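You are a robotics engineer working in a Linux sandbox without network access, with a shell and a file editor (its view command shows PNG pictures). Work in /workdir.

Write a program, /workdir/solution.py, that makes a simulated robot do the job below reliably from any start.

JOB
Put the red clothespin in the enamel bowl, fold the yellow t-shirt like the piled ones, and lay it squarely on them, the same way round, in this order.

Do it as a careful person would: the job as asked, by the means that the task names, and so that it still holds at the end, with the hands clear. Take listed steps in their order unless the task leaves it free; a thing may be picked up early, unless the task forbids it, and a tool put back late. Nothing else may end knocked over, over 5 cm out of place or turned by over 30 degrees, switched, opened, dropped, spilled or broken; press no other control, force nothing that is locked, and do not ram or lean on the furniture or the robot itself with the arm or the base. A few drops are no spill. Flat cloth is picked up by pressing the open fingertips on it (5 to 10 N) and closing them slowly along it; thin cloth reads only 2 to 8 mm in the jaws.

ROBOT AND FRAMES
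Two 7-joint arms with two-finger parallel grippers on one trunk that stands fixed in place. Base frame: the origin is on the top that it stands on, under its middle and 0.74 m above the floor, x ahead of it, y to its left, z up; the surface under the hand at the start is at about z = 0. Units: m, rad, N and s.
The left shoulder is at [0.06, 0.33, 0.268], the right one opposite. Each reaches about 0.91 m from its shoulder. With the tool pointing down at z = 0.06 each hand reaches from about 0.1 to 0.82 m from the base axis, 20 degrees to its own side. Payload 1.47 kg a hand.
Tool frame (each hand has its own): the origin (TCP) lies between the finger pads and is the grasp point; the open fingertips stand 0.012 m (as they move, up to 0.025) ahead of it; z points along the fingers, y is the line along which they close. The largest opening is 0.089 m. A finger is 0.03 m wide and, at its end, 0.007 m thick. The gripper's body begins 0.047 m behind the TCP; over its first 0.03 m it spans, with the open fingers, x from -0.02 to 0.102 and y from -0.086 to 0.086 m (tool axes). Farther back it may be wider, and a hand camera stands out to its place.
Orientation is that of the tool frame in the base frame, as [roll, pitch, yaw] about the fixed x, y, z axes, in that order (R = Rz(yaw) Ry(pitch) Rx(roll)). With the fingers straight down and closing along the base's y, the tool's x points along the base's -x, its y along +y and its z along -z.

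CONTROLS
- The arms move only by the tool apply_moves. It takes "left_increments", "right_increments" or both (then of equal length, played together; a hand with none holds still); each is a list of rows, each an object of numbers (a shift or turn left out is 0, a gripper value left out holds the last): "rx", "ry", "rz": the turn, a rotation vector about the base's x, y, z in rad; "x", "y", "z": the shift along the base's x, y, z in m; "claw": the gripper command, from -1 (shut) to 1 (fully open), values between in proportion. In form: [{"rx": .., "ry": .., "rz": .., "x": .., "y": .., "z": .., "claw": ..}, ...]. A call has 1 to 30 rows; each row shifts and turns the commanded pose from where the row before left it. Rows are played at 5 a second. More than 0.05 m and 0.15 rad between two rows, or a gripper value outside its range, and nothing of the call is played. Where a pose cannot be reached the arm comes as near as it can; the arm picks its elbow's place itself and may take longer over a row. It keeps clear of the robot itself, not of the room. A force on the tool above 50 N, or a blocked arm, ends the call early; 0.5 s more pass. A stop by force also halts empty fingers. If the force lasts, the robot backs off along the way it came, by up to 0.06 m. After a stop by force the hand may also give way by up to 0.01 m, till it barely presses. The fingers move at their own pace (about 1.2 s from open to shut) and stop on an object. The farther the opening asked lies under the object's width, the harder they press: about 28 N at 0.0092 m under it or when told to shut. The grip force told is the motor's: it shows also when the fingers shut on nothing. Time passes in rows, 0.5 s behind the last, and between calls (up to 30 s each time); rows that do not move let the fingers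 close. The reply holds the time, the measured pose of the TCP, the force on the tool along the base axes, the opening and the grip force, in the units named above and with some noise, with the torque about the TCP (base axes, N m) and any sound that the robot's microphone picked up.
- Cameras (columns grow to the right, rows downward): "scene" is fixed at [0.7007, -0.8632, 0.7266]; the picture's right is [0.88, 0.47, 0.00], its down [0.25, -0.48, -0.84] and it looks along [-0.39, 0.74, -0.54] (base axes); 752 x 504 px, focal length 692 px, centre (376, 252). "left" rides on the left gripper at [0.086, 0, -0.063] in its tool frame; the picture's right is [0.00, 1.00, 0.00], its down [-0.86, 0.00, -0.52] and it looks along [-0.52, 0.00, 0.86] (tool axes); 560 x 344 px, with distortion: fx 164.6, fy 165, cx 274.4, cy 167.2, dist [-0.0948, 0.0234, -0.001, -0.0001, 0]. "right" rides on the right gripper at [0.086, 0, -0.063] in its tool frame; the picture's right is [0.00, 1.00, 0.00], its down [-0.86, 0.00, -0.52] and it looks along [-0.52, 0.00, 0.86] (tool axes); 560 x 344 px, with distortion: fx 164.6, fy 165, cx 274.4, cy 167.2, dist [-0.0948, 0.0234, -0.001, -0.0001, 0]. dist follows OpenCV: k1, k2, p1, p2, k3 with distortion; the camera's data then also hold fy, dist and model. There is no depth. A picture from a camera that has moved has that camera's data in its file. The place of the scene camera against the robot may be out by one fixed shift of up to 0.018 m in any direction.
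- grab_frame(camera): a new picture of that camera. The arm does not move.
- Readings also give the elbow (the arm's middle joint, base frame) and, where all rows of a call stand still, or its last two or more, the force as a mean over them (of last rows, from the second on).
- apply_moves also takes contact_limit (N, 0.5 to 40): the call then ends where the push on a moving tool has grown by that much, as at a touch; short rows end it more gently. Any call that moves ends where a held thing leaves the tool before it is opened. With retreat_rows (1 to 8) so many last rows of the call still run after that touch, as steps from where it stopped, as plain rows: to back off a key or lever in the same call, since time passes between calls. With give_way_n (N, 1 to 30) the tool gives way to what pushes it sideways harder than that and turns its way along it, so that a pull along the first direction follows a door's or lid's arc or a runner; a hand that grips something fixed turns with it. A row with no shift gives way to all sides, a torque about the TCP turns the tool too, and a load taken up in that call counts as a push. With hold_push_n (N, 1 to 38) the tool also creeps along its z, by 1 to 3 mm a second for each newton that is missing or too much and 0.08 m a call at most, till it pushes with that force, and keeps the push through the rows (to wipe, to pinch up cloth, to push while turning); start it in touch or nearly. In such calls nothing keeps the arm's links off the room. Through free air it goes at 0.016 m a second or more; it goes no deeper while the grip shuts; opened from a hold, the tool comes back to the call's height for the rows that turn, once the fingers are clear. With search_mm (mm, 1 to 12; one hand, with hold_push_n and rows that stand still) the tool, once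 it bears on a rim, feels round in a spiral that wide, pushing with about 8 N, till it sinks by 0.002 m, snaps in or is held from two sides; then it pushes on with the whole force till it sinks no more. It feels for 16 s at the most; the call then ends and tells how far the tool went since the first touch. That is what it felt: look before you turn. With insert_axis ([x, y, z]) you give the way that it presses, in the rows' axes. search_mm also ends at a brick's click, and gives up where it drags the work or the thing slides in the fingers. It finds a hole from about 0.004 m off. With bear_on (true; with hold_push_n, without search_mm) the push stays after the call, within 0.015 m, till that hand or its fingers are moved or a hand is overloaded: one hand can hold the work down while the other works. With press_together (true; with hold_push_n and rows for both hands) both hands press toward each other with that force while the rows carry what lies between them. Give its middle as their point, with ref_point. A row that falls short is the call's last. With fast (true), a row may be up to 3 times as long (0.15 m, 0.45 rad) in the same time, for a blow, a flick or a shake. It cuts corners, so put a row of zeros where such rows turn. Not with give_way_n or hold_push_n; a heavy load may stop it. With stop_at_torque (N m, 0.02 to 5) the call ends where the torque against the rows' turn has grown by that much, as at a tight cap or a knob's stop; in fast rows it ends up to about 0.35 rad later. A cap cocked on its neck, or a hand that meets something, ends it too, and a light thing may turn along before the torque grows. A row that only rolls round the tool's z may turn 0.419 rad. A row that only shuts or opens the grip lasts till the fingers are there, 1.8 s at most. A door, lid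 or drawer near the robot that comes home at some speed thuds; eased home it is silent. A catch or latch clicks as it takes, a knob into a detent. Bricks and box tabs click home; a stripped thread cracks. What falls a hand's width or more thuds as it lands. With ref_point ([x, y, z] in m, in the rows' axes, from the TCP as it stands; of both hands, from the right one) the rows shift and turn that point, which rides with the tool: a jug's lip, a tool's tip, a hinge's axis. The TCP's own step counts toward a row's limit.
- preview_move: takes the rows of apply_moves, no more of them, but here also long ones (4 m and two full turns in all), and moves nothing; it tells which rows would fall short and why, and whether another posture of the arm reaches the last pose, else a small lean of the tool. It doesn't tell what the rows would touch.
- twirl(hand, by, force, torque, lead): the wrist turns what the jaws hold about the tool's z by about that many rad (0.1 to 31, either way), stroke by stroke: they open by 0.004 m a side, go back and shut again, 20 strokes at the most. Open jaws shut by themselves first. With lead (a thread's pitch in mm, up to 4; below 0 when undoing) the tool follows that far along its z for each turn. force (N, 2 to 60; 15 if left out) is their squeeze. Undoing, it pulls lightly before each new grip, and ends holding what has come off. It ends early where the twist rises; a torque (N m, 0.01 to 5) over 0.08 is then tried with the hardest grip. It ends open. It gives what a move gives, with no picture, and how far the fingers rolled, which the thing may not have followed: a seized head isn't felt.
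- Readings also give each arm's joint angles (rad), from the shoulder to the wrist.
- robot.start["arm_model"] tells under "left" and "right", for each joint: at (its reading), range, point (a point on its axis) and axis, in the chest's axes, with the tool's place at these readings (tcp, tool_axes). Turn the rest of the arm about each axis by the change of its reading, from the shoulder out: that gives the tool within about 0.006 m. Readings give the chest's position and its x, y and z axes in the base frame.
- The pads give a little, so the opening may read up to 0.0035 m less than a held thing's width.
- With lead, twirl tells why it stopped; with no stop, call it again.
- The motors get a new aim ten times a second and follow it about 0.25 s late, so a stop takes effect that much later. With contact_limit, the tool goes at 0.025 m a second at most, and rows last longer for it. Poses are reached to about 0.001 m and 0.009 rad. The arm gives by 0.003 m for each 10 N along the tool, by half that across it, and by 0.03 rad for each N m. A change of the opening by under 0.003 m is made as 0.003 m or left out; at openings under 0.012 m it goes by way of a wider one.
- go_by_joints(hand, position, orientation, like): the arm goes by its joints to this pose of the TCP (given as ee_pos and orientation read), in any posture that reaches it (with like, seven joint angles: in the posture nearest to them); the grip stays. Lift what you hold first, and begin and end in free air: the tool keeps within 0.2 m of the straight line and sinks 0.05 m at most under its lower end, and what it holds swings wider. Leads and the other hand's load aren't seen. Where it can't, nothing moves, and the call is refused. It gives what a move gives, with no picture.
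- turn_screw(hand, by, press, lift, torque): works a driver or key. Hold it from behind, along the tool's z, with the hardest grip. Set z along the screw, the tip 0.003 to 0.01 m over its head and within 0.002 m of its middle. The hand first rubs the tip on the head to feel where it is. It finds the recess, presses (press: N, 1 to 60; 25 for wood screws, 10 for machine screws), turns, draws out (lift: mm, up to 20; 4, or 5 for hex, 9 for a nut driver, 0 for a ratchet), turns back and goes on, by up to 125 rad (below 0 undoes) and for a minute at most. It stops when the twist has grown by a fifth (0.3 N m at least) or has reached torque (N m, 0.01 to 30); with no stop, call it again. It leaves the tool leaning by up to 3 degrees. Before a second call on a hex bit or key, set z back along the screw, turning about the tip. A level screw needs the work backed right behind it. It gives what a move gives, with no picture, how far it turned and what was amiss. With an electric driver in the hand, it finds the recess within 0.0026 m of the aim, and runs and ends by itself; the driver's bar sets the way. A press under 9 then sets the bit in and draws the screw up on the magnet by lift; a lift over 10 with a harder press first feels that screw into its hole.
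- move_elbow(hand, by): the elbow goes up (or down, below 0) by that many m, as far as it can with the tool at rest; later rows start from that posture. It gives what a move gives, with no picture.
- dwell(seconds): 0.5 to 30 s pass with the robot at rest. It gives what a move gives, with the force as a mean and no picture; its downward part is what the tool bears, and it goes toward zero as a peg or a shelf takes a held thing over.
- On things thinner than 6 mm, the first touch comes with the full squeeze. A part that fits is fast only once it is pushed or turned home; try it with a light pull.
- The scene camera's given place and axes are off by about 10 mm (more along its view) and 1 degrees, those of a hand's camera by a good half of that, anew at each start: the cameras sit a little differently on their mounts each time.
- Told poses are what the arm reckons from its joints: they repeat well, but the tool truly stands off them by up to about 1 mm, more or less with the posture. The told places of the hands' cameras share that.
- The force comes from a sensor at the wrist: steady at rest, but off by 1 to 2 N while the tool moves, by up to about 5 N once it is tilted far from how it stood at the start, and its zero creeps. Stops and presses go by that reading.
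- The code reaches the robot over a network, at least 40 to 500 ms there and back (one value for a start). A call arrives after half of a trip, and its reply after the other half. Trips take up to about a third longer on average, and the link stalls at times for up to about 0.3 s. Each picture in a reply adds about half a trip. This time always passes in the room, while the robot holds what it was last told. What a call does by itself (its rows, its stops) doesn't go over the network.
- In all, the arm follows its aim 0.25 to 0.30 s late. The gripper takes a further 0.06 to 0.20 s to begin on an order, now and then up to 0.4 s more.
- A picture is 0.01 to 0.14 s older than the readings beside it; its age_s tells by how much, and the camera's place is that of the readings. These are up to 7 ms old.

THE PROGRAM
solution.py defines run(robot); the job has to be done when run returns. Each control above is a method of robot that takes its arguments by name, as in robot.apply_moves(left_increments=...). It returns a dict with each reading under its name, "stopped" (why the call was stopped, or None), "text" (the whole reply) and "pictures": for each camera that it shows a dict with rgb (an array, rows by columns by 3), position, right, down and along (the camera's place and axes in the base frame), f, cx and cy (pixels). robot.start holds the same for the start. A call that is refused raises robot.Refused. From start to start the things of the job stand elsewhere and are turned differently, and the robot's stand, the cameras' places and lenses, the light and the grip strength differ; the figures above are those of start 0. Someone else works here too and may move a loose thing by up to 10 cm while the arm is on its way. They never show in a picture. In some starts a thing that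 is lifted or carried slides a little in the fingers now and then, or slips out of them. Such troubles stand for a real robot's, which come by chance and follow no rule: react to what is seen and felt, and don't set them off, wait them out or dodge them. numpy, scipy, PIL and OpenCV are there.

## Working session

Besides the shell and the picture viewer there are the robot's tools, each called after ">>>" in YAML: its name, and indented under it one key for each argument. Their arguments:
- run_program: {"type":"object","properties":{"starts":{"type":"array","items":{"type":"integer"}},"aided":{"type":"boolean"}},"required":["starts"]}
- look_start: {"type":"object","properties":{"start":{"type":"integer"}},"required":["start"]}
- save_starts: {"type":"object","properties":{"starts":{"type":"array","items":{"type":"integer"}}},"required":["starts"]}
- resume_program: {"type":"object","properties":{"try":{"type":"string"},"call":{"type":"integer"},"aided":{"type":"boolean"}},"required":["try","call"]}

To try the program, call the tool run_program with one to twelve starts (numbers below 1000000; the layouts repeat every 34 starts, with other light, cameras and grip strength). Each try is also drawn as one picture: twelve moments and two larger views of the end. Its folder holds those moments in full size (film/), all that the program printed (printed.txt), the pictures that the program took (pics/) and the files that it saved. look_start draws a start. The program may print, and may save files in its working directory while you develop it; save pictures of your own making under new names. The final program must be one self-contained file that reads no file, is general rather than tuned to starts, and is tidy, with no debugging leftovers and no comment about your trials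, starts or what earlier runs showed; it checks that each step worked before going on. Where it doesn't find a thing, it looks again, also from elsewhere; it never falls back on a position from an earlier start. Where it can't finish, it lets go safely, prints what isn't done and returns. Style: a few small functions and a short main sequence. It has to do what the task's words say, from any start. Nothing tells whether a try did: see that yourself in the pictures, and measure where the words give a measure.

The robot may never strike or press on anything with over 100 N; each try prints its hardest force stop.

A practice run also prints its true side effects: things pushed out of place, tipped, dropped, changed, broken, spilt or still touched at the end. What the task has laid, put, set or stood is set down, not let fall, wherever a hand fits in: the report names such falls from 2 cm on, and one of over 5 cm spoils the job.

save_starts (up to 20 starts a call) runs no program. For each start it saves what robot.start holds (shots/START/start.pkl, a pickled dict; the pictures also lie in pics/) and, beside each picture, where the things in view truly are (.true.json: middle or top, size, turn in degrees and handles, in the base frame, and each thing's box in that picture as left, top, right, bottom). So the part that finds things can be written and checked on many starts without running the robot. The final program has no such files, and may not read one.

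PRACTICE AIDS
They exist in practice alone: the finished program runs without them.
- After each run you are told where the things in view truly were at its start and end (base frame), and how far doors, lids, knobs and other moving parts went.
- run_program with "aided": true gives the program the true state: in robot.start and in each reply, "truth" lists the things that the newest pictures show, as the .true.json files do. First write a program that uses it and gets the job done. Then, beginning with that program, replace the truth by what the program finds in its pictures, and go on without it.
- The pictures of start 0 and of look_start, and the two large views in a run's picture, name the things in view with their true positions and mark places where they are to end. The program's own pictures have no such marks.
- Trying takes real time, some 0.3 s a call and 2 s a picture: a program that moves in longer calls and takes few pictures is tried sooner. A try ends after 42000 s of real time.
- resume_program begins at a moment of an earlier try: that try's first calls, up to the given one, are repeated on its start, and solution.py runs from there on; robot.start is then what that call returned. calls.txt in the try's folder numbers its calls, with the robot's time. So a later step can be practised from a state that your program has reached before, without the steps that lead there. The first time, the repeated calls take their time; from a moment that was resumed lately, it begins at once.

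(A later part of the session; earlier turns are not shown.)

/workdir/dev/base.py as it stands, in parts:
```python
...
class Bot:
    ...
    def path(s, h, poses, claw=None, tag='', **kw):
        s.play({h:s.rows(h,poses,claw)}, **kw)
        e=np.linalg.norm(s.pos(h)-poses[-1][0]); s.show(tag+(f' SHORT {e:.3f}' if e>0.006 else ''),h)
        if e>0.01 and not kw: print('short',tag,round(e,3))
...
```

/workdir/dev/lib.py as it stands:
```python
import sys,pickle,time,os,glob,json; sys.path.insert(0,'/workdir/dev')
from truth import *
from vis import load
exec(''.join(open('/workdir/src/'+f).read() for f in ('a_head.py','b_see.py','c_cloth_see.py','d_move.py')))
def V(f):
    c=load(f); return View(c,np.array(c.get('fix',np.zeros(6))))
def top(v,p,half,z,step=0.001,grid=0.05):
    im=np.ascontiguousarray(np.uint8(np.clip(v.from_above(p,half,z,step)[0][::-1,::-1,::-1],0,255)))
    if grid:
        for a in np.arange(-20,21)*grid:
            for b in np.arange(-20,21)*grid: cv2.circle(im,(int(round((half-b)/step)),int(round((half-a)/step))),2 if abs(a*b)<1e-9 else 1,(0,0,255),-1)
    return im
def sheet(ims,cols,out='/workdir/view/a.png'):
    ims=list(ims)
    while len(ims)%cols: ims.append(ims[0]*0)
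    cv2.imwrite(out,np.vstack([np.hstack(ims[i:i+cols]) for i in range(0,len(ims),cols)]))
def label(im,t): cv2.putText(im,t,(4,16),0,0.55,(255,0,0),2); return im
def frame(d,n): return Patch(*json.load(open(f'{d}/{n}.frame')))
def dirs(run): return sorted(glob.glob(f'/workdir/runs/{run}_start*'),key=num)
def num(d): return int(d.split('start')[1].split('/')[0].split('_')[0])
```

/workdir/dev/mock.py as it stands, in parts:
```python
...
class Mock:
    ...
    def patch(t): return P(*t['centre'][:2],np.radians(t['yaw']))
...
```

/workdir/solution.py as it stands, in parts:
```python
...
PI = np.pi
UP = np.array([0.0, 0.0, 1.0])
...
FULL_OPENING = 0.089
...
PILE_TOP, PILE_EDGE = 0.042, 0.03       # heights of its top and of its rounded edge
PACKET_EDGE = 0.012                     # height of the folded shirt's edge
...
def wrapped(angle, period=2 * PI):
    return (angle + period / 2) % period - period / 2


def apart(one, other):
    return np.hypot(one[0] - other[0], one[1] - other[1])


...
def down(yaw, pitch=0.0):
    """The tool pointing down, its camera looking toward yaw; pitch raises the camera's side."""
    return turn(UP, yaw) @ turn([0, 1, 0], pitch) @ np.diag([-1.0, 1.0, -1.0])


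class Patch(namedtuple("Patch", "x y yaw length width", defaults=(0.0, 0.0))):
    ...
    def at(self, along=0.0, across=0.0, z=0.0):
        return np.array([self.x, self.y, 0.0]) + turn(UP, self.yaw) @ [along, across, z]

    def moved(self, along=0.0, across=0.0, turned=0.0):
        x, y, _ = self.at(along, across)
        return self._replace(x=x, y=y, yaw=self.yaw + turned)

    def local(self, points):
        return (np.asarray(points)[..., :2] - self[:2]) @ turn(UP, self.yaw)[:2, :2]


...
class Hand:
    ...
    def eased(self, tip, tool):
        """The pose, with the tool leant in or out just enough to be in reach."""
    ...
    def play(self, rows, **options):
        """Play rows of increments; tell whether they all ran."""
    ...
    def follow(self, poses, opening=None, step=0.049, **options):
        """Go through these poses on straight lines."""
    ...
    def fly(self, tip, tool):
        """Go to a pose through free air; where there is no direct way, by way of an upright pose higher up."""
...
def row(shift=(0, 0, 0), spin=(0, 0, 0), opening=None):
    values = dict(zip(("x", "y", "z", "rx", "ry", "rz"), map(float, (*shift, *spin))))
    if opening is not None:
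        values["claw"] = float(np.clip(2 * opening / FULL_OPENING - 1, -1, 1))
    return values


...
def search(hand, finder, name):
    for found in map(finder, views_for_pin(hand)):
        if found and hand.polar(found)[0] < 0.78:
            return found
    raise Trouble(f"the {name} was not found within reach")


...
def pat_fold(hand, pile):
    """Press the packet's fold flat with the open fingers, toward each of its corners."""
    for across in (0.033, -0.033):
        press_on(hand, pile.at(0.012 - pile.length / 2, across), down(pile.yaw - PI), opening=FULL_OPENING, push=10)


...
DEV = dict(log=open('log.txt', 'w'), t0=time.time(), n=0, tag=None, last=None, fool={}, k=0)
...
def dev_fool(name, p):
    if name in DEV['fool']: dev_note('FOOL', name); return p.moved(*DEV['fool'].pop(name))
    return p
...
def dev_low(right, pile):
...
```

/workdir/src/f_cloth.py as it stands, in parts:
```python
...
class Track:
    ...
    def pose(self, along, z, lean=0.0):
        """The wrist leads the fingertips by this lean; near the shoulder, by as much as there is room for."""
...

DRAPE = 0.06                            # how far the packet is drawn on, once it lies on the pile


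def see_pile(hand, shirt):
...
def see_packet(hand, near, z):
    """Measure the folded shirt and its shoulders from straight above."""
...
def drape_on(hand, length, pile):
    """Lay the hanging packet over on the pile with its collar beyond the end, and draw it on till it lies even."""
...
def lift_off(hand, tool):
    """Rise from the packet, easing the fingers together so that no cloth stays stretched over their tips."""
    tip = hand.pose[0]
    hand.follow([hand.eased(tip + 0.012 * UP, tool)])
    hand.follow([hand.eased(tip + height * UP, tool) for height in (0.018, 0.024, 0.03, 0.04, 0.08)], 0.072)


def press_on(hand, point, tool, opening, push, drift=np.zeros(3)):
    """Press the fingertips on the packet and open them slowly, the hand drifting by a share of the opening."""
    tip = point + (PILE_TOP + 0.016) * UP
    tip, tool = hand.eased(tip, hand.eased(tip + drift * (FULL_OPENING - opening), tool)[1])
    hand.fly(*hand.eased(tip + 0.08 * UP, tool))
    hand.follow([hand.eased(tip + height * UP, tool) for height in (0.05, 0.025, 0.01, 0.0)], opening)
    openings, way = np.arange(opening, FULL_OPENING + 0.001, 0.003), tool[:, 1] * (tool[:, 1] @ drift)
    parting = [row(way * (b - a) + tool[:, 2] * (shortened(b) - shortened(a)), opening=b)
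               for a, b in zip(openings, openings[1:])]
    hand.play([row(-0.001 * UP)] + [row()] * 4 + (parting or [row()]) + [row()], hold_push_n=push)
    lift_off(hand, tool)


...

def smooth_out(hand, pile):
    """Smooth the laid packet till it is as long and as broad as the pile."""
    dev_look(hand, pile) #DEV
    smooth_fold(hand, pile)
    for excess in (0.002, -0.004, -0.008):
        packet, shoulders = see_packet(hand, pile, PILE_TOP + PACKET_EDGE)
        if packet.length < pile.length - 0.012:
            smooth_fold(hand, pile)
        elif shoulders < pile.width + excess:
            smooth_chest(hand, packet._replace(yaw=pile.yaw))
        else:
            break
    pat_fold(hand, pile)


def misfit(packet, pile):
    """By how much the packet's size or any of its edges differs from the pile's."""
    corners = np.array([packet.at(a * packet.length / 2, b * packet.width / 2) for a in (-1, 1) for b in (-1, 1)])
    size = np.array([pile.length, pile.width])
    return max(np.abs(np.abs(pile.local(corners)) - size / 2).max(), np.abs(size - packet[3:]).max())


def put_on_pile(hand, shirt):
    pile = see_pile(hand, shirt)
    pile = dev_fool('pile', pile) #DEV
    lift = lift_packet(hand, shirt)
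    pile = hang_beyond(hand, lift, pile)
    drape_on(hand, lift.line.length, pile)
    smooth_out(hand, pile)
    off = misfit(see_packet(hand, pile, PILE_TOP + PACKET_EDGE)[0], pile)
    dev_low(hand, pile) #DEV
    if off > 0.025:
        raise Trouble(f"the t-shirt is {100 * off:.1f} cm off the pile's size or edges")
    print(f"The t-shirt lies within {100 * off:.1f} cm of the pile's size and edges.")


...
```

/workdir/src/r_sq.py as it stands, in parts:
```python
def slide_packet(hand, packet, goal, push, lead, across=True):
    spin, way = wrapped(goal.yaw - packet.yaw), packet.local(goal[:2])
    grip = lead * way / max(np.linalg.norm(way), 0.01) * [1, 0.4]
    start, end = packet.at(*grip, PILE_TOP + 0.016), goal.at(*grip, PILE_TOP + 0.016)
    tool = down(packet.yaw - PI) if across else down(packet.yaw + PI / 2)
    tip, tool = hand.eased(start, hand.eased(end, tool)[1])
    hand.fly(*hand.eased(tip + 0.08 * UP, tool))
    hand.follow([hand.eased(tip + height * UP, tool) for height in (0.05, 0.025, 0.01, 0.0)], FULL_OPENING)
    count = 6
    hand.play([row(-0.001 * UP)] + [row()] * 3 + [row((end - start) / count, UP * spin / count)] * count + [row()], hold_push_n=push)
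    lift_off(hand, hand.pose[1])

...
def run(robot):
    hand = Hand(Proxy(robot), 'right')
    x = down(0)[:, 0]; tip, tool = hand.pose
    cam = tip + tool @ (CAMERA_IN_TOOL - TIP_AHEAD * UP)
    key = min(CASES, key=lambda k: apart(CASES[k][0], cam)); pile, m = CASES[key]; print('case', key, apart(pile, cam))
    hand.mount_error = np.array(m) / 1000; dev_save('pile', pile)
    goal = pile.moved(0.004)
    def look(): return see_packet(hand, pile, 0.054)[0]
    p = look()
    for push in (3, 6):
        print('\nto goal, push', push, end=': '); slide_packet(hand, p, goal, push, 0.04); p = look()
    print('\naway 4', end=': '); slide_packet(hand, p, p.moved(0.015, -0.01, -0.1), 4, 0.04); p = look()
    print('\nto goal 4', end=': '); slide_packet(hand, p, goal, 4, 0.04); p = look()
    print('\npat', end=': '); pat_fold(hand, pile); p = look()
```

```bash
cd /workdir; ls runs/033_start163; grep -v truth runs/033_start163/log.txt | cut -c1-170 | head -50; cat > dev/es.py <<'EOF'
exec(open('/workdir/dev/lib.py').read())
# the e-looks of resumed tries
ims=[]; cols=int(os.environ.get('C',6))
for d in sys.argv[1:]:
    d='/workdir/runs/'+d; pile=frame(d,'pile'); row_=[]
    for k in range(30):
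        if not os.path.exists(f'{d}/e{k}.png'): break
        im=top(V(f'{d}/e{k}.png'),pile,0.15,0.054,0.001,grid=0)[:301,:301].copy(); cv2.rectangle(im,(150-92,150-116),(150+92,150+108),(0,200,0),1)
        row_.append(label(im,f'{num(d)} e{k}'))
    while len(row_)%cols: row_.append(row_[0]*0)
    ims+=row_
sheet(ims,cols)
EOF
python3 dev/es.py 033_start163
```

```text
calls.txt
e0.frame
e0.json
e0.png
e1.frame
e1.json
e1.png
e2.frame
e2.json
e2.png
e3.frame
e3.json
e3.png
e4.frame
e4.json
e4.png
e5.frame
e5.json
e5.png
film
film.png
final.json
final.png
log.txt
p00.json
p00.png
p01.json
p01.png
p02.json
p02.png
p03.json
p03.png
p04.json
p04.png
p05.json
p05.png
pics
pile.frame
printed.txt
solution.py
pile P(0.315 -0.599 0.454 0.210 0.178)
[227.9 3151] R fly tip=[ 0.288 -0.604  0.235] z=[ 0.51  0.11 -0.85] f=[0.1, -1.0, 1.1] gap=0.0889 g=0.0 q=[-1.2 -0.5 -0.1  2.5  0.6  1.1 -1.7] 
pic p00 right
e0 P(0.295 -0.597 0.559 0.216 0.182)
[230.4 3163] R fly tip=[ 0.328 -0.587  0.138] z=[-0.  0. -1.] f=[0.6, -0.2, 0.5] gap=0.0889 g=0.1 q=[-0.7 -0.2 -0.   2.5 -0.   0.9 -1.3] 
[232.0 3177] R play 4 {} tip=[ 0.328 -0.586  0.059] z=[-0.  0. -1.] f=[0.1, -0.2, 0.3] gap=0.0889 g=0.0 q=[-0.7 -0.1 -0.   2.6 -0.   0.6 -1.3] 
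[234.9 3242] R play 11 {'hold_push_n': 3} tip=[ 0.352 -0.59   0.045] z=[-0. -0. -1.] f=[0.2, -0.2, 0.4] gap=0.0889 g=0.0 q=[-0.7  0.  -0.   2.5 -0.   0.6 -1.2] 
[235.9 3265] R play 1 {} tip=[ 0.352 -0.59   0.057] z=[ 0. -0. -1.] f=[0.1, -0.1, 0.2] gap=0.0889 g=0.1 q=[-0.7 -0.  -0.   2.5 -0.   0.6 -1.2] 
[237.6 3281] R play 5 {} tip=[ 0.352 -0.589  0.125] z=[ 0. -0. -1.] f=[0.1, -0.3, 0.3] gap=0.0718 g=0.0 q=[-0.7 -0.2 -0.   2.5 -0.   0.8 -1.2] 
[239.4 3287] R fly tip=[ 0.287 -0.604  0.234] z=[ 0.51  0.11 -0.85] f=[-0.2, -1.5, 1.3] gap=0.0718 g=0.0 q=[-1.2 -0.5 -0.1  2.5  0.6  1.1 -1.7] 
[241.1 3293] R play 1 {} tip=[ 0.287 -0.604  0.234] z=[ 0.51  0.11 -0.85] f=[-0.1, -1.4, 1.2] gap=0.0889 g=0.0 q=[-1.2 -0.5 -0.1  2.5  0.6  1.1 -1.7] 
pic p01 right
e1 P(0.296 -0.598 0.541 0.217 0.183)
[243.7 3305] R fly tip=[ 0.33  -0.586  0.138] z=[ 0.  0. -1.] f=[0.2, -0.5, 0.2] gap=0.0889 g=0.1 q=[-0.7 -0.2 -0.   2.5 -0.   0.9 -1.3] 
[245.2 3314] R play 4 {} tip=[ 0.328 -0.587  0.058] z=[-0.   -0.01 -1.  ] f=[0.1, -0.5, 0.1] gap=0.0889 g=0.1 q=[-0.7 -0.1 -0.   2.6 -0.   0.6 -1.3] 
[248.1 3392] R play 11 {'hold_push_n': 6} tip=[ 0.353 -0.59   0.036] z=[-0.   -0.01 -1.  ] f=[-1.6, -0.7, 4.1] gap=0.0889 g=0.1 q=[-0.7  0.1 -0.   2.5 -0.   0.6 -1.2] 
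[249.1 3425] R play 1 {} tip=[ 0.353 -0.59   0.047] z=[-0.   -0.01 -1.  ] f=[-0.2, -0.5, 0.1] gap=0.0889 g=0.1 q=[-0.7  0.  -0.   2.5 -0.   0.6 -1.2] 
[250.8 3456] R play 5 {} tip=[ 0.352 -0.59   0.117] z=[-0.   -0.01 -1.  ] f=[-0.3, -0.2, -0.1] gap=0.0718 g=0.1 q=[-0.7 -0.1 -0.   2.5 -0.   0.8 -1.2] 
[252.7 3464] R fly tip=[ 0.288 -0.604  0.235] z=[ 0.51  0.1  -0.86] f=[0.2, -1.4, 1.3] gap=0.0718 g=0.1 q=[-1.2 -0.5 -0.   2.5  0.6  1.1 -1.7] 
[254.0 3469] R play 1 {} tip=[ 0.288 -0.604  0.234] z=[ 0.51  0.1  -0.86] f=[-0.1, -1.4, 1.4] gap=0.0889 g=0.0 q=[-1.2 -0.5 -0.   2.5  0.6  1.1 -1.7] 
pic p02 right
e2 P(0.302 -0.599 0.506 0.219 0.181)
[256.6 3480] R fly tip=[ 0.336 -0.592  0.138] z=[-0.01  0.   -1.  ] f=[0.0, -0.4, 0.4] gap=0.0889 g=0.0 q=[-0.7 -0.2 -0.   2.5 -0.   0.9 -1.3] 
[258.2 3490] R play 4 {} tip=[ 0.335 -0.591  0.058] z=[ 0.01 -0.   -1.  ] f=[0.0, -0.5, 0.7] gap=0.0889 g=0.1 q=[-0.7 -0.  -0.   2.6  0.   0.6 -1.3] 
[261.2 3549] R play 11 {'hold_push_n': 4} tip=[ 0.354 -0.596  0.041] z=[ 0.01  0.   -1.  ] f=[0.1, -0.3, 1.0] gap=0.0889 g=0.1 q=[-0.7  0.1 -0.   2.5  0.   0.6 -1.1] 
[262.1 3570] R play 1 {} tip=[ 0.353 -0.595  0.053] z=[ 0.01  0.   -1.  ] f=[0.2, -0.8, 0.6] gap=0.0889 g=0.0 q=[-0.7  0.  -0.   2.5  0.   0.6 -1.1] 
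[263.9 3588] R play 5 {} tip=[ 0.354 -0.596  0.121] z=[ 0.01 -0.   -1.  ] f=[0.5, -0.2, 0.1] gap=0.0718 g=0.0 q=[-0.7 -0.1 -0.   2.4 -0.   0.8 -1.1] 
[265.7 3594] R fly tip=[ 0.287 -0.605  0.234] z=[ 0.51  0.11 -0.86] f=[0.1, -1.5, 1.4] gap=0.0718 g=0.0 q=[-1.2 -0.5 -0.1  2.5  0.6  1.1 -1.7] 
[267.1 3597] R play 1 {} tip=[ 0.287 -0.605  0.234] z=[ 0.51  0.11 -0.86] f=[0.0, -1.4, 1.1] gap=0.0889 g=0.0 q=[-1.2 -0.5 -0.1  2.5  0.6  1.1 -1.7] 
pic p03 right
e3 P(0.302 -0.599 0.515 0.219 0.182)
[269.7 3607] R fly tip=[ 0.338 -0.586  0.138] z=[-0.  0. -1.] f=[0.2, -0.2, 0.5] gap=0.0889 g=0.0 q=[-0.7 -0.2 -0.   2.5 -0.   0.9 -1.3] 
[271.2 3611] R play 4 {} tip=[ 0.337 -0.586  0.058] z=[ 0. -0. -1.] f=[0.4, -0.4, 0.7] gap=0.0889 g=0.0 q=[-0.7 -0.  -0.   2.6 -0.   0.6 -1.3] 
[274.1 3656] R play 11 {'hold_push_n': 4} tip=[ 0.355 -0.587  0.04 ] z=[ 0. -0. -1.] f=[-0.1, -0.4, 0.5] gap=0.0889 g=0.9 q=[-0.7  0.  -0.   2.5  0.   0.6 -1.2] 
[275.1 3675] R play 1 {} tip=[ 0.354 -0.587  0.052] z=[ 0. -0. -1.] f=[0.1, 0.0, 0.5] gap=0.0889 g=0.0 q=[-0.7  0.  -0.   2.5  0.   0.6 -1.2] 
[276.9 3687] R play 5 {} tip=[ 0.354 -0.587  0.121] z=[ 0. -0. -1.] f=[0.4, -0.7, 0.5] gap=0.0718 g=0.0 q=[-0.7 -0.2 -0.   2.5 -0.   0.8 -1.2] 
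[278.9 3693] R fly tip=[ 0.287 -0.605  0.235] z=[ 0.51  0.11 -0.86] f=[-0.1, -1.9, 1.1] gap=0.0718 g=0.0 q=[-1.2 -0.5 -0.   2.5  0.6  1.1 -1.7] 
[280.4 3697] R play 1 {} tip=[ 0.287 -0.604  0.234] z=[ 0.51  0.11 -0.85] f=[-0.3, -1.7, 1.1] gap=0.0889 g=0.2 q=[-1.2 -0.5 -0.1  2.5  0.6  1.1 -1.7] 
pic p04 right
e4 P(0.302 -0.599 0.515 0.219 0.182)
[283.0 3706] R fly tip=[ 0.217 -0.61   0.138] z=[-0.  0. -1.] f=[0.4, -0.5, 0.5] gap=0.0889 g=0.0 q=[-1.1 -0.4  0.   2.6  0.   0.9 -1.5] 
[284.5 3721] R play 4 {} tip=[ 0.217 -0.61   0.058] z=[-0.  0. -1.] f=[0.3, -0.4, 0.5] gap=0.0889 g=0.2 q=[-1.1 -0.2 -0.   2.8 -0.   0.6 -1.5] 
[286.6 3774] R play 7 {'hold_push_n': 10} tip=[ 0.217 -0.611  0.036] z=[ 0.  0. -1.] f=[-0.8, 1.4, 7.7] gap=0.0893 g=0.7 q=[-1.  -0.2 -0.   2.8 -0.   0.5 -1.5] 
[287.6 3801] R play 1 {} tip=[ 0.216 -0.61   0.045] z=[ 0.   -0.01 -1.  ] f=[0.1, -0.4, 0.2] gap=0.0889 g=0.0 q=[-1.  -0.2 -0.   2.8 -0.   0.6 -1.5] 
[289.3 3836] R play 5 {} tip=[ 0.217 -0.61   0.116] z=[ 0. -0. -1.] f=[0.2, -0.4, 0.1] gap=0.0711 g=0.0 q=[-1.  -0.4 -0.   2.7 -0.   0.8 -1.5] 
[290.8 3842] R fly tip=[ 0.246 -0.67   0.138] z=[ 0.  0. -1.] f=[-0.1, -0.2, -0.1] gap=0.0711 g=0.1 q=[-1.  -0.2 -0.1  2.4 -0.   0.9 -1.5] 
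[292.3 3855] R play 4 {} tip=[ 0.247 -0.669  0.059] z=[-0.   -0.01 -1.  ] f=[0.3, -0.4, 0.2] gap=0.0889 g=0.0 q=[-1.  -0.  -0.1  2.5 -0.   0.6 -1.5] 
[294.5 3902] R play 7 {'hold_push_n': 10} tip=[ 0.247 -0.67   0.035] z=[-0. -0. -1.] f=[-0.2, 0.2, 6.8] gap=0.0893 g=0.2 q=[-1.   0.  -0.1  2.5  0.   0.6 -1.5] 
[295.4 3923] R play 1 {} tip=[ 0.246 -0.669  0.044] z=[ 0. -0. -1.] f=[0.2, -0.5, 0.5] gap=0.0889 g=0.0 q=[-1.   0.  -0.1  2.5  0.   0.6 -1.5] 
[297.2 3953] R play 5 {} tip=[ 0.246 -0.67   0.116] z=[ 0. -0. -1.] f=[0.2, -0.3, -0.2] gap=0.0714 g=0.0 q=[-1.  -0.2 -0.1  2.5 -0.   0.8 -1.5] 
```

View /workdir/view/a.png

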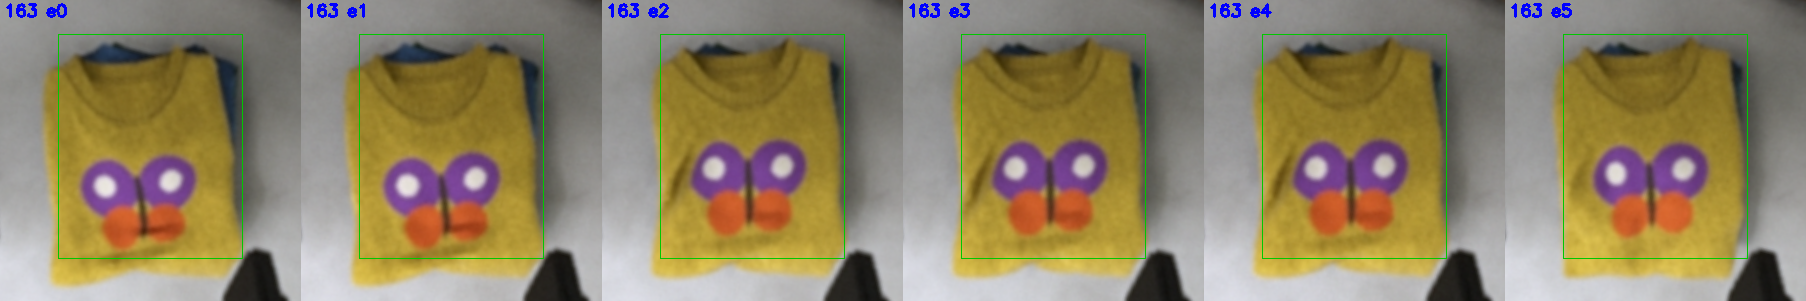

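```bash
cd /workdir; python3 - <<'EOF'
s=open('src/r_sq.py').read()
s=s.replace("packet.at(*grip, PILE_TOP + 0.016), goal.at(*grip, PILE_TOP + 0.016)","packet.at(*grip, PILE_TOP - 0.002), goal.at(*grip, PILE_TOP - 0.002)")
s=s.replace("hand.fly(*hand.eased(tip + 0.08 * UP, tool))","hand.fly(*hand.eased(tip + 0.1 * UP, tool))").replace("(0.05, 0.025, 0.01, 0.0)","(0.06, 0.03, 0.018, 0.008, 0.0)")
s=s.replace("    hand.play([row(-0.001 * UP)] + [row()] * 3 + [row((end","    hand.play([row(-0.001 * UP)] + [row()] * 4 + [row((end")
i=s.index("    for push in (3, 6):")
s=s[:i]+'''    print('\\nto goal 3', end=': '); slide_packet(hand, p, goal, 3, 0.02); p = look()
    print('\\nto goal 3', end=': '); slide_packet(hand, p, goal, 3, 0.02); p = look()
    print('\\naway 6', end=': '); slide_packet(hand, p, p.moved(-0.015, 0.01, 0.1), 6, 0.02); p = look()
    print('\\nto goal 6 along', end=': '); slide_packet(hand, p, goal, 6, 0.0, False); p = look()
    print('\\npat', end=': '); pat_fold(hand, pile); p = look()
'''
open('src/r_sq.py','w').write(s)
EOF
cat src/{a_head,b_see,c_cloth_see,d_move,e_pin,f_cloth,y_dev,v_var,r_sq}.py > solution.py; python3 -c "import ast;ast.parse(open('solution.py').read())"
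```

```text
(no output)
```

>>> resume_program:
  try: "032_start163"
  call: 112
  aided: true

```text
start 163: the program ran to its end; ended at 305 s after 47 calls; force stops 0; side effects: none; picture: runs/034_start163/film.png
truly, at the start (base frame, m): red clothespin middle [0.216, 0.102, 0.008], turned -65.0 degrees; enamel bowl middle [0.569, 0.172, 0.025], turned -128.0 degrees; yellow t-shirt middle [0.425, -0.22, 0.002], its own corners (two of the hem, then the upper outer ends) [[0.195, -0.388, 0.002], [0.192, -0.055, 0.002], [0.538, 0.033, 0.003], [0.542, -0.472, 0.003]], the middle of its top edge [0.628, -0.219, 0.002], 100% lying open; green clothespin middle [0.56, 0.18, 0.012], turned 48.0 degrees; blue clothespin middle [0.579, 0.165, 0.012], turned -120.0 degrees; folded blue t-shirt middle [0.319, -0.597, 0.031], turned -65.0 degrees
truly, at the end (base frame, m): red clothespin middle [0.57, 0.178, 0.028], turned -44.0 degrees; enamel bowl middle [0.569, 0.172, 0.025], turned -128.0 degrees; yellow t-shirt middle [0.289, -0.607, 0.053], its own corners (two of the hem, then the upper outer ends) [[0.345, -0.523, 0.048], [0.316, -0.606, 0.046], [0.32, -0.584, 0.052], [0.33, -0.608, 0.051]], the middle of its top edge [0.401, -0.54, 0.043], 29% lying open; folded blue t-shirt middle [0.319, -0.597, 0.031], turned -65.0 degrees; folded green t-shirt middle [0.331, -0.601, 0.01], turned -68.0 degrees; wicker hamper middle [0.633, -0.7, 0.06], turned -90.0 degrees
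case 163 0.0002671471370530623
e0 -18 11 216 182 175 5 z86 | 
to goal 3: e1 -10 5 221 181 176 0 z85 | 
to goal 3: e2 -7 3 223 181 176 0 z87 | 
away 6: e3 -13 9 222 180 173 4 z82 | 
to goal 6 along: e4 -7 4 225 181 177 4 z85 | 
pat: e5 -8 4 227 178 176 1 z75 |
```

```bash
cd /workdir; grep hold_push runs/034_start163/log.txt | cut -c1-150; python3 dev/es.py 034_start163
```

```text
[235.5 349] R play 12 {'hold_push_n': 3} tip=[ 0.335 -0.594  0.039] z=[-0. -0. -1.] f=[-1.2, -0.1, 2.4] gap=0.0889 g=0.2 q=[-0.7  0.  -0.   2.6 -0.   
[249.0 589] R play 12 {'hold_push_n': 3} tip=[ 0.336 -0.591  0.039] z=[ 0. -0. -1.] f=[-1.4, -0.6, 2.4] gap=0.0889 g=0.2 q=[-0.7  0.  -0.   2.6  0.   
[262.2 784] R play 12 {'hold_push_n': 6} tip=[ 0.276 -0.603  0.038] z=[ 0.01 -0.   -1.  ] f=[3.9, -0.7, 5.4] gap=0.0897 g=1.6 q=[-0.9 -0.1 -0.   2.7 -
[277.1 1001] R play 12 {'hold_push_n': 6} tip=[ 0.317 -0.598  0.037] z=[-0. -0. -1.] f=[-3.7, -0.6, 6.3] gap=0.0889 g=1.4 q=[-0.8 -0.   0.   2.6 -0.  
[291.0 1156] R play 7 {'hold_push_n': 10} tip=[ 0.217 -0.611  0.036] z=[ 0.    0.01 -1.  ] f=[-0.4, 1.1, 7.0] gap=0.0893 g=1.5 q=[-1.  -0.2 -0.   2.8 
[298.8 1290] R play 7 {'hold_push_n': 10} tip=[ 0.246 -0.669  0.035] z=[ 0.    0.01 -1.  ] f=[0.6, -0.7, 3.8] gap=0.0889 g=0.1 q=[-1.   0.  -0.1  2.5 
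```

View /workdir/view/a.png

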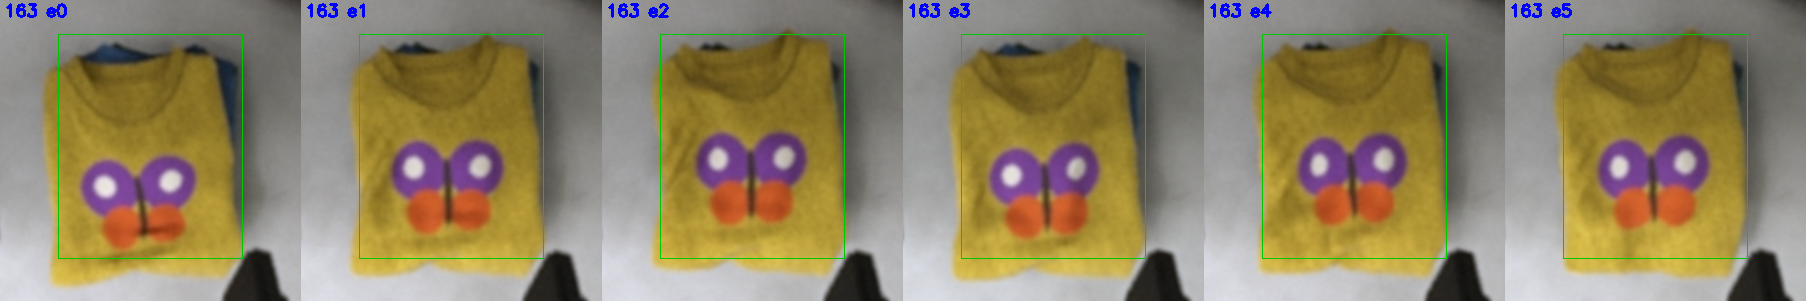

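```bash
cd /workdir
python3 - <<'EOF'
s=open('src/f_cloth.py').read()
s=s.replace('''DRAPE = 0.06                            # how far the packet is drawn on, once it lies on the pile
''','''DRAPE = 0.06                            # how far the packet is drawn on, once it lies on the pile
LEAD = 0.025                            # how far ahead of its middle the packet is pressed, to be slid
''')
s=s.replace('''def press_on(hand, point, tool, opening, push, drift=np.zeros(3)):
    """Press the fingertips on the packet and open them slowly, the hand drifting by a share of the opening."""
    tip = point + (PILE_TOP + 0.016) * UP
    tip, tool = hand.eased(tip, hand.eased(tip + drift * (FULL_OPENING - opening), tool)[1])
    hand.fly(*hand.eased(tip + 0.08 * UP, tool))
    hand.follow([hand.eased(tip + height * UP, tool) for height in (0.05, 0.025, 0.01, 0.0)], opening)
''','''def come_down(hand, tip, tool, opening, way):
    """Bring the fingertips down to the packet, leant so that they can go this way on it.  Gives the tool's axes."""
    tip, tool = hand.eased(tip, hand.eased(tip + way, tool)[1])
    hand.fly(*hand.eased(np.r_[tip[:2], PILE_TOP + 0.096], tool))
    hand.follow([hand.eased(tip + height * UP, tool) for height in (0.05, 0.025, 0.01, 0.0)], opening)
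    return tool


def press_on(hand, point, tool, opening, push, drift=np.zeros(3)):
    """Press the fingertips on the packet and open them slowly, the hand drifting by a share of the opening."""
    tool = come_down(hand, point + (PILE_TOP + 0.016) * UP, tool, opening, drift * (FULL_OPENING - opening))
''')
s=s.replace('''def smooth_out(hand, pile):''','''def corners_of(patch, size):
    return np.array([patch.at(a * size.length / 2, b * size.width / 2) for a in (-1, 1) for b in (-1, 1)])


def slide_packet(hand, packet, goal):
    """Press lightly on the packet with the open fingers and draw it over and round to the goal."""
    way, spin = packet.local(goal[:2]), wrapped(goal.yaw - packet.yaw)
    spot = np.r_[[LEAD, 0.4 * LEAD] * way / max(0.01, np.linalg.norm(way)), PILE_TOP - 0.002]
    shift = goal.at(*spot) - packet.at(*spot)
    come_down(hand, packet.at(*spot), down(packet.yaw - PI), FULL_OPENING, shift)
    slide = [row(shift / 6, UP * spin / 6)] * 6
    hand.play([row(-0.001 * UP)] + [row()] * 4 + slide + [row()], hold_push_n=3)
    lift_off(hand, hand.pose[1])


def square_up(hand, pile):
    """Slide the packet till its corners lie over the pile's."""
    goal = pile.moved(0.004)            # the blue that is seen falls short of the pile's collar end
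    for leeway in (0.014, 0.016, 0.018):
        packet = see_packet(hand, pile, PILE_TOP + PACKET_EDGE)[0]
        off = np.linalg.norm(corners_of(packet, pile) - corners_of(goal, pile), axis=1).max()
        print('off', round(1000 * off), end=' | ') #DEV
        if off < leeway or apart(packet, goal) > 0.05:
            return
        slide_packet(hand, packet, goal)


def smooth_out(hand, pile):''')
s=s.replace('''            break
    pat_fold(hand, pile)
''','''            break
''')
s=s.replace('''    corners = np.array([packet.at(a * packet.length / 2, b * packet.width / 2) for a in (-1, 1) for b in (-1, 1)])
    size = np.array([pile.length, pile.width])
    return max(np.abs(np.abs(pile.local(corners)) - size / 2).max(), np.abs(size - packet[3:]).max())
''','''    corners, size = pile.local(corners_of(packet, packet)), np.array([pile.length, pile.width])
    return max(np.abs(np.abs(corners) - size / 2).max(), np.abs(size - packet[3:]).max())
''')
s=s.replace('''    drape_on(hand, lift.line.length, pile)
    smooth_out(hand, pile)
''','''    true_pile, pile = pile, dev_fool('drape', pile) #DEV
    drape_on(hand, lift.line.length, pile)
    pile = true_pile #DEV
    smooth_out(hand, pile)
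    square_up(hand, pile)
    pat_fold(hand, pile)
''')
open('src/f_cloth.py','w').write(s)
s=open('src/r_sq.py').read()
s=s[s.index('CASES'):s.index("    goal = pile.moved(0.004)")]
s="\n"+s+"""    global LEAD; LEAD = 0.055
    square_up(hand, pile); pat_fold(hand, pile); print('misfit', misfit(see_packet(hand, pile, 0.054)[0], pile)); dev_low(hand, pile)
"""
open('src/r_sq.py','w').write(s)
EOF
cat src/{a_head,b_see,c_cloth_see,d_move,e_pin,f_cloth,y_dev,v_var,r_sq}.py > solution.py; python3 -c "import ast;ast.parse(open('solution.py').read())"
cat > /tmp/st.py <<'EOF'
import re,subprocess,numpy as np
for run in ('027','032'):
    out=subprocess.run(['python3','dev/endview.py',run],capture_output=True,text=True).stdout
    for l in out.splitlines():
        m=re.search(r'^(\d+).*packet \[([^\]]*)\] (-?\d+)',l)
        if not m: continue
        a=list(map(int,m.group(2).split())); t=np.radians(int(m.group(3)))
        c=np.array([(x,y) for x in(-105,105) for y in(-89,89)]); R=np.array([[np.cos(t),-np.sin(t)],[np.sin(t),np.cos(t)]])
        print(run,m.group(1),a,m.group(3),'off',round(np.linalg.norm(c@R.T+[a[0]-4,a[1]]-c,axis=1).max()))
EOF
python3 /tmp/st.py
```

```text
027 136 [4, 5, 218, 185, 180] 0 off 5
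027 137 [-2, -4, 213, 182, 178] -1 off 10
027 139 [4, 1, 221, 185, 174] 0 off 1
027 144 [2, -2, 225, 183, 176] 0 off 3
027 146 [2, -8, 211, 188, 189] -3 off 15
027 148 [5, 6, 216, 184, 180] 2 off 11
027 149 [0, -7, 211, 184, 180] -1 off 10
027 152 [7, -6, 221, 184, 178] -2 off 11
027 160 [8, 2, 220, 186, 180] 2 off 9
027 164 [4, -6, 223, 182, 178] -2 off 10
027 165 [1, 8, 215, 183, 172] 7 off 25
032 142 [2, 10, 223, 185, 166] 8 off 28
032 153 [1, 4, 219, 182, 171] 7 off 22
032 155 [7, -4, 220, 181, 176] 2 off 10
032 156 [3, 0, 223, 183, 178] 0 off 1
032 157 [1, -1, 216, 182, 182] 2 off 8
032 159 [6, -2, 215, 182, 181] -4 off 12
032 161 [3, 3, 210, 185, 186] 0 off 3
032 163 [-19, 11, 219, 179, 175] 3 off 32
032 166 [-4, -3, 221, 185, 182] 0 off 9
032 167 [3, -1, 220, 184, 178] 3 off 9
032 168 [3, -2, 213, 184, 184] 4 off 12
032 169 [4, -5, 217, 181, 180] 0 off 5
```

>>> resume_program:
  try: "032_start163"
  call: 112
  aided: true

```text
start 163: the program ran to its end; ended at 279 s after 35 calls; force stops 0; side effects: none; picture: runs/035_start163/film.png
truly, at the start (base frame, m): red clothespin middle [0.216, 0.102, 0.008], turned -65.0 degrees; enamel bowl middle [0.569, 0.172, 0.025], turned -128.0 degrees; yellow t-shirt middle [0.425, -0.22, 0.002], its own corners (two of the hem, then the upper outer ends) [[0.195, -0.388, 0.002], [0.192, -0.055, 0.002], [0.538, 0.033, 0.003], [0.542, -0.472, 0.003]], the middle of its top edge [0.628, -0.219, 0.002], 100% lying open; green clothespin middle [0.56, 0.18, 0.012], turned 48.0 degrees; blue clothespin middle [0.579, 0.165, 0.012], turned -120.0 degrees; folded blue t-shirt middle [0.319, -0.597, 0.031], turned -65.0 degrees
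truly, at the end (base frame, m): red clothespin middle [0.57, 0.178, 0.028], turned -44.0 degrees; enamel bowl middle [0.569, 0.172, 0.025], turned -128.0 degrees; yellow t-shirt middle [0.285, -0.608, 0.053], its own corners (two of the hem, then the upper outer ends) [[0.347, -0.525, 0.05], [0.311, -0.606, 0.046], [0.311, -0.586, 0.052], [0.324, -0.61, 0.051]], the middle of its top edge [0.398, -0.545, 0.043], 28% lying open; folded blue t-shirt middle [0.319, -0.597, 0.031], turned -65.0 degrees; folded green t-shirt middle [0.331, -0.601, 0.01], turned -68.0 degrees; wicker hamper middle [0.633, -0.7, 0.06], turned -90.0 degrees
case 163 0.0002671471370530623
e0 -18 11 216 182 175 5 z86 | off 35 | e1 -13 6 219 181 177 4 z85 | off 26 | e2 -10 4 221 179 174 0 z85 | off 15 | e3 -12 5 224 176 174 1 z77 | misfit 0.020302694666830864
e4 -12 5 224 177 174 1 z77 |
```

```bash
cd /workdir; grep hold_push runs/035_start163/log.txt | cut -c1-130; python3 dev/es.py 035_start163
```

```text
[235.0 129] R play 12 {'hold_push_n': 3} tip=[ 0.366 -0.587  0.036] z=[-0. -0. -1.] f=[-0.6, -0.1, 1.5] gap=0.0889 g=0.2 q=[-0.7  
[248.6 299] R play 12 {'hold_push_n': 3} tip=[ 0.367 -0.583  0.036] z=[-0.  0. -1.] f=[-0.5, -0.6, 1.5] gap=0.0889 g=0.6 q=[-0.7  
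[260.8 437] R play 7 {'hold_push_n': 10} tip=[ 0.217 -0.611  0.037] z=[-0.    0.01 -1.  ] f=[-0.5, 1.0, 6.3] gap=0.0893 g=0.1 q=[-
[268.8 557] R play 7 {'hold_push_n': 10} tip=[ 0.246 -0.669  0.035] z=[ 0.    0.01 -1.  ] f=[-0.1, -0.4, 5.0] gap=0.0893 g=0.2 q=[
```

View /workdir/view/a.png

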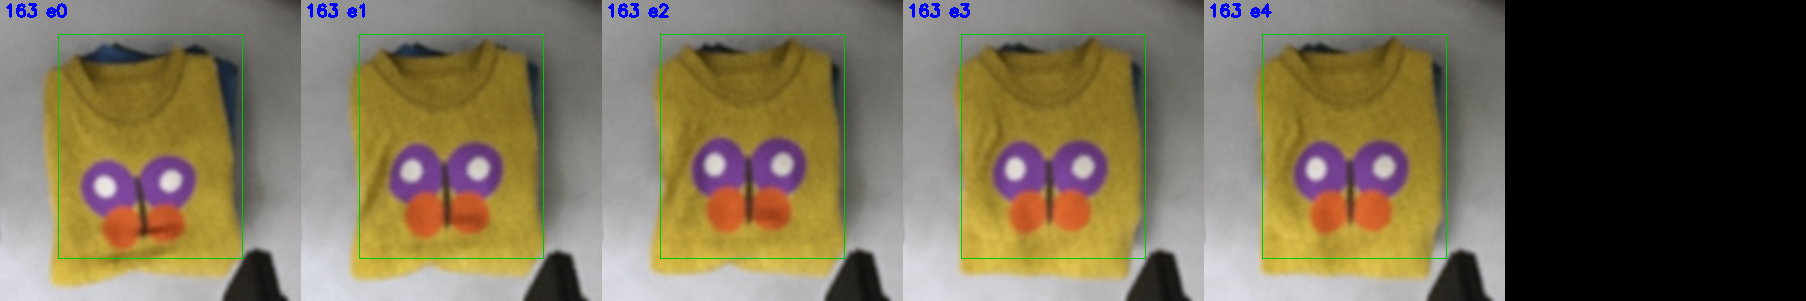

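```bash
cd /workdir; python3 - <<'EOF'
s=open('src/f_cloth.py').read()
s=s.replace("slide + [row()], hold_push_n=3)","slide + [row()], hold_push_n=SLIDE_PUSH)").replace("LEAD = 0.025 ","SLIDE_PUSH = 3\nLEAD = 0.025 ")
open('src/f_cloth.py','w').write(s)
s=open('src/r_sq.py').read()
s=s[:s.index("    global LEAD")]
s+="""    global LEAD, SLIDE_PUSH; LEAD, SLIDE_PUSH = -0.025, 3
    for _ in range(2): slide_packet(hand, see_packet(hand, pile, 0.054)[0], pile.moved(0.004))
    see_packet(hand, pile, 0.054)
"""
open('src/r_sq.py','w').write(s)
EOF
cat src/{a_head,b_see,c_cloth_see,d_move,e_pin,f_cloth,y_dev,v_var,r_sq}.py > solution.py
```

```text
(no output)
```

>>> resume_program:
  try: "032_start163"
  call: 112
  aided: true

```text
start 163: the program ran to its end; ended at 255 s after 18 calls; force stops 0; side effects: none; picture: runs/036_start163/film.png
truly, at the start (base frame, m): red clothespin middle [0.216, 0.102, 0.008], turned -65.0 degrees; enamel bowl middle [0.569, 0.172, 0.025], turned -128.0 degrees; yellow t-shirt middle [0.425, -0.22, 0.002], its own corners (two of the hem, then the upper outer ends) [[0.195, -0.388, 0.002], [0.192, -0.055, 0.002], [0.538, 0.033, 0.003], [0.542, -0.472, 0.003]], the middle of its top edge [0.628, -0.219, 0.002], 100% lying open; green clothespin middle [0.56, 0.18, 0.012], turned 48.0 degrees; blue clothespin middle [0.579, 0.165, 0.012], turned -120.0 degrees; folded blue t-shirt middle [0.319, -0.597, 0.031], turned -65.0 degrees
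truly, at the end (base frame, m): red clothespin middle [0.57, 0.178, 0.028], turned -44.0 degrees; enamel bowl middle [0.569, 0.172, 0.025], turned -128.0 degrees; yellow t-shirt middle [0.288, -0.606, 0.055], its own corners (two of the hem, then the upper outer ends) [[0.347, -0.523, 0.046], [0.315, -0.605, 0.047], [0.319, -0.585, 0.054], [0.329, -0.609, 0.053]], the middle of its top edge [0.392, -0.539, 0.043], 27% lying open; folded blue t-shirt middle [0.319, -0.597, 0.031], turned -65.0 degrees; folded green t-shirt middle [0.331, -0.601, 0.01], turned -68.0 degrees; wicker hamper middle [0.633, -0.7, 0.06], turned -90.0 degrees
case 163 0.0002671471370530623
e0 -18 11 216 182 175 5 z86 | e1 -12 8 217 183 177 5 z83 | e2 -10 6 218 182 175 4 z85 |
```

```bash
cd /workdir; sed -i 's/= -0.025, 3$/= 0.0, 9/' src/r_sq.py; cat src/{a_head,b_see,c_cloth_see,d_move,e_pin,f_cloth,y_dev,v_var,r_sq}.py > solution.py; tail -3 solution.py | head -1
```

```text
    global LEAD, SLIDE_PUSH; LEAD, SLIDE_PUSH = 0.0, 9
```

>>> resume_program:
  try: "032_start163"
  call: 112
  aided: true

```text
start 163: the program ran to its end; ended at 253 s after 18 calls; force stops 0; side effects: none; picture: runs/037_start163/film.png
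truly, at the start (base frame, m): red clothespin middle [0.216, 0.102, 0.008], turned -65.0 degrees; enamel bowl middle [0.569, 0.172, 0.025], turned -128.0 degrees; yellow t-shirt middle [0.425, -0.22, 0.002], its own corners (two of the hem, then the upper outer ends) [[0.195, -0.388, 0.002], [0.192, -0.055, 0.002], [0.538, 0.033, 0.003], [0.542, -0.472, 0.003]], the middle of its top edge [0.628, -0.219, 0.002], 100% lying open; green clothespin middle [0.56, 0.18, 0.012], turned 48.0 degrees; blue clothespin middle [0.579, 0.165, 0.012], turned -120.0 degrees; folded blue t-shirt middle [0.319, -0.597, 0.031], turned -65.0 degrees
truly, at the end (base frame, m): red clothespin middle [0.57, 0.178, 0.028], turned -44.0 degrees; enamel bowl middle [0.569, 0.172, 0.025], turned -128.0 degrees; yellow t-shirt middle [0.297, -0.604, 0.055], its own corners (two of the hem, then the upper outer ends) [[0.366, -0.526, 0.046], [0.324, -0.604, 0.047], [0.328, -0.585, 0.055], [0.337, -0.609, 0.052]], the middle of its top edge [0.405, -0.544, 0.043], 27% lying open; folded blue t-shirt middle [0.319, -0.597, 0.031], turned -65.0 degrees; folded green t-shirt middle [0.331, -0.601, 0.01], turned -68.0 degrees; wicker hamper middle [0.633, -0.7, 0.06], turned -90.0 degrees
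case 163 0.0002671471370530623
e0 -18 11 216 182 175 5 z86 | e1 -6 7 218 182 174 2 z86 | e2 -1 4 218 181 176 0 z87 |
```

```bash
cd /workdir; grep -h hold_push runs/03[67]_start163/log.txt | cut -c1-130; C=3 python3 dev/es.py 036_start163 037_start163
```

```text
[235.0 202] R play 12 {'hold_push_n': 3} tip=[ 0.296 -0.602  0.04 ] z=[-0. -0. -1.] f=[-1.3, -0.8, 2.4] gap=0.0889 g=0.5 q=[-0.8 -
[248.3 446] R play 12 {'hold_push_n': 3} tip=[ 0.296 -0.603  0.039] z=[-0. -0. -1.] f=[-1.8, -0.6, 2.5] gap=0.0889 g=0.2 q=[-0.8 -
[235.1 133] R play 12 {'hold_push_n': 9} tip=[ 0.317 -0.598  0.036] z=[-0.    0.01 -1.  ] f=[-5.5, -0.9, 9.8] gap=0.0904 g=3.2 q=[
[247.8 343] R play 12 {'hold_push_n': 9} tip=[ 0.317 -0.598  0.036] z=[-0.    0.01 -1.  ] f=[-5.4, -0.8, 8.9] gap=0.0901 g=3.7 q=[
```

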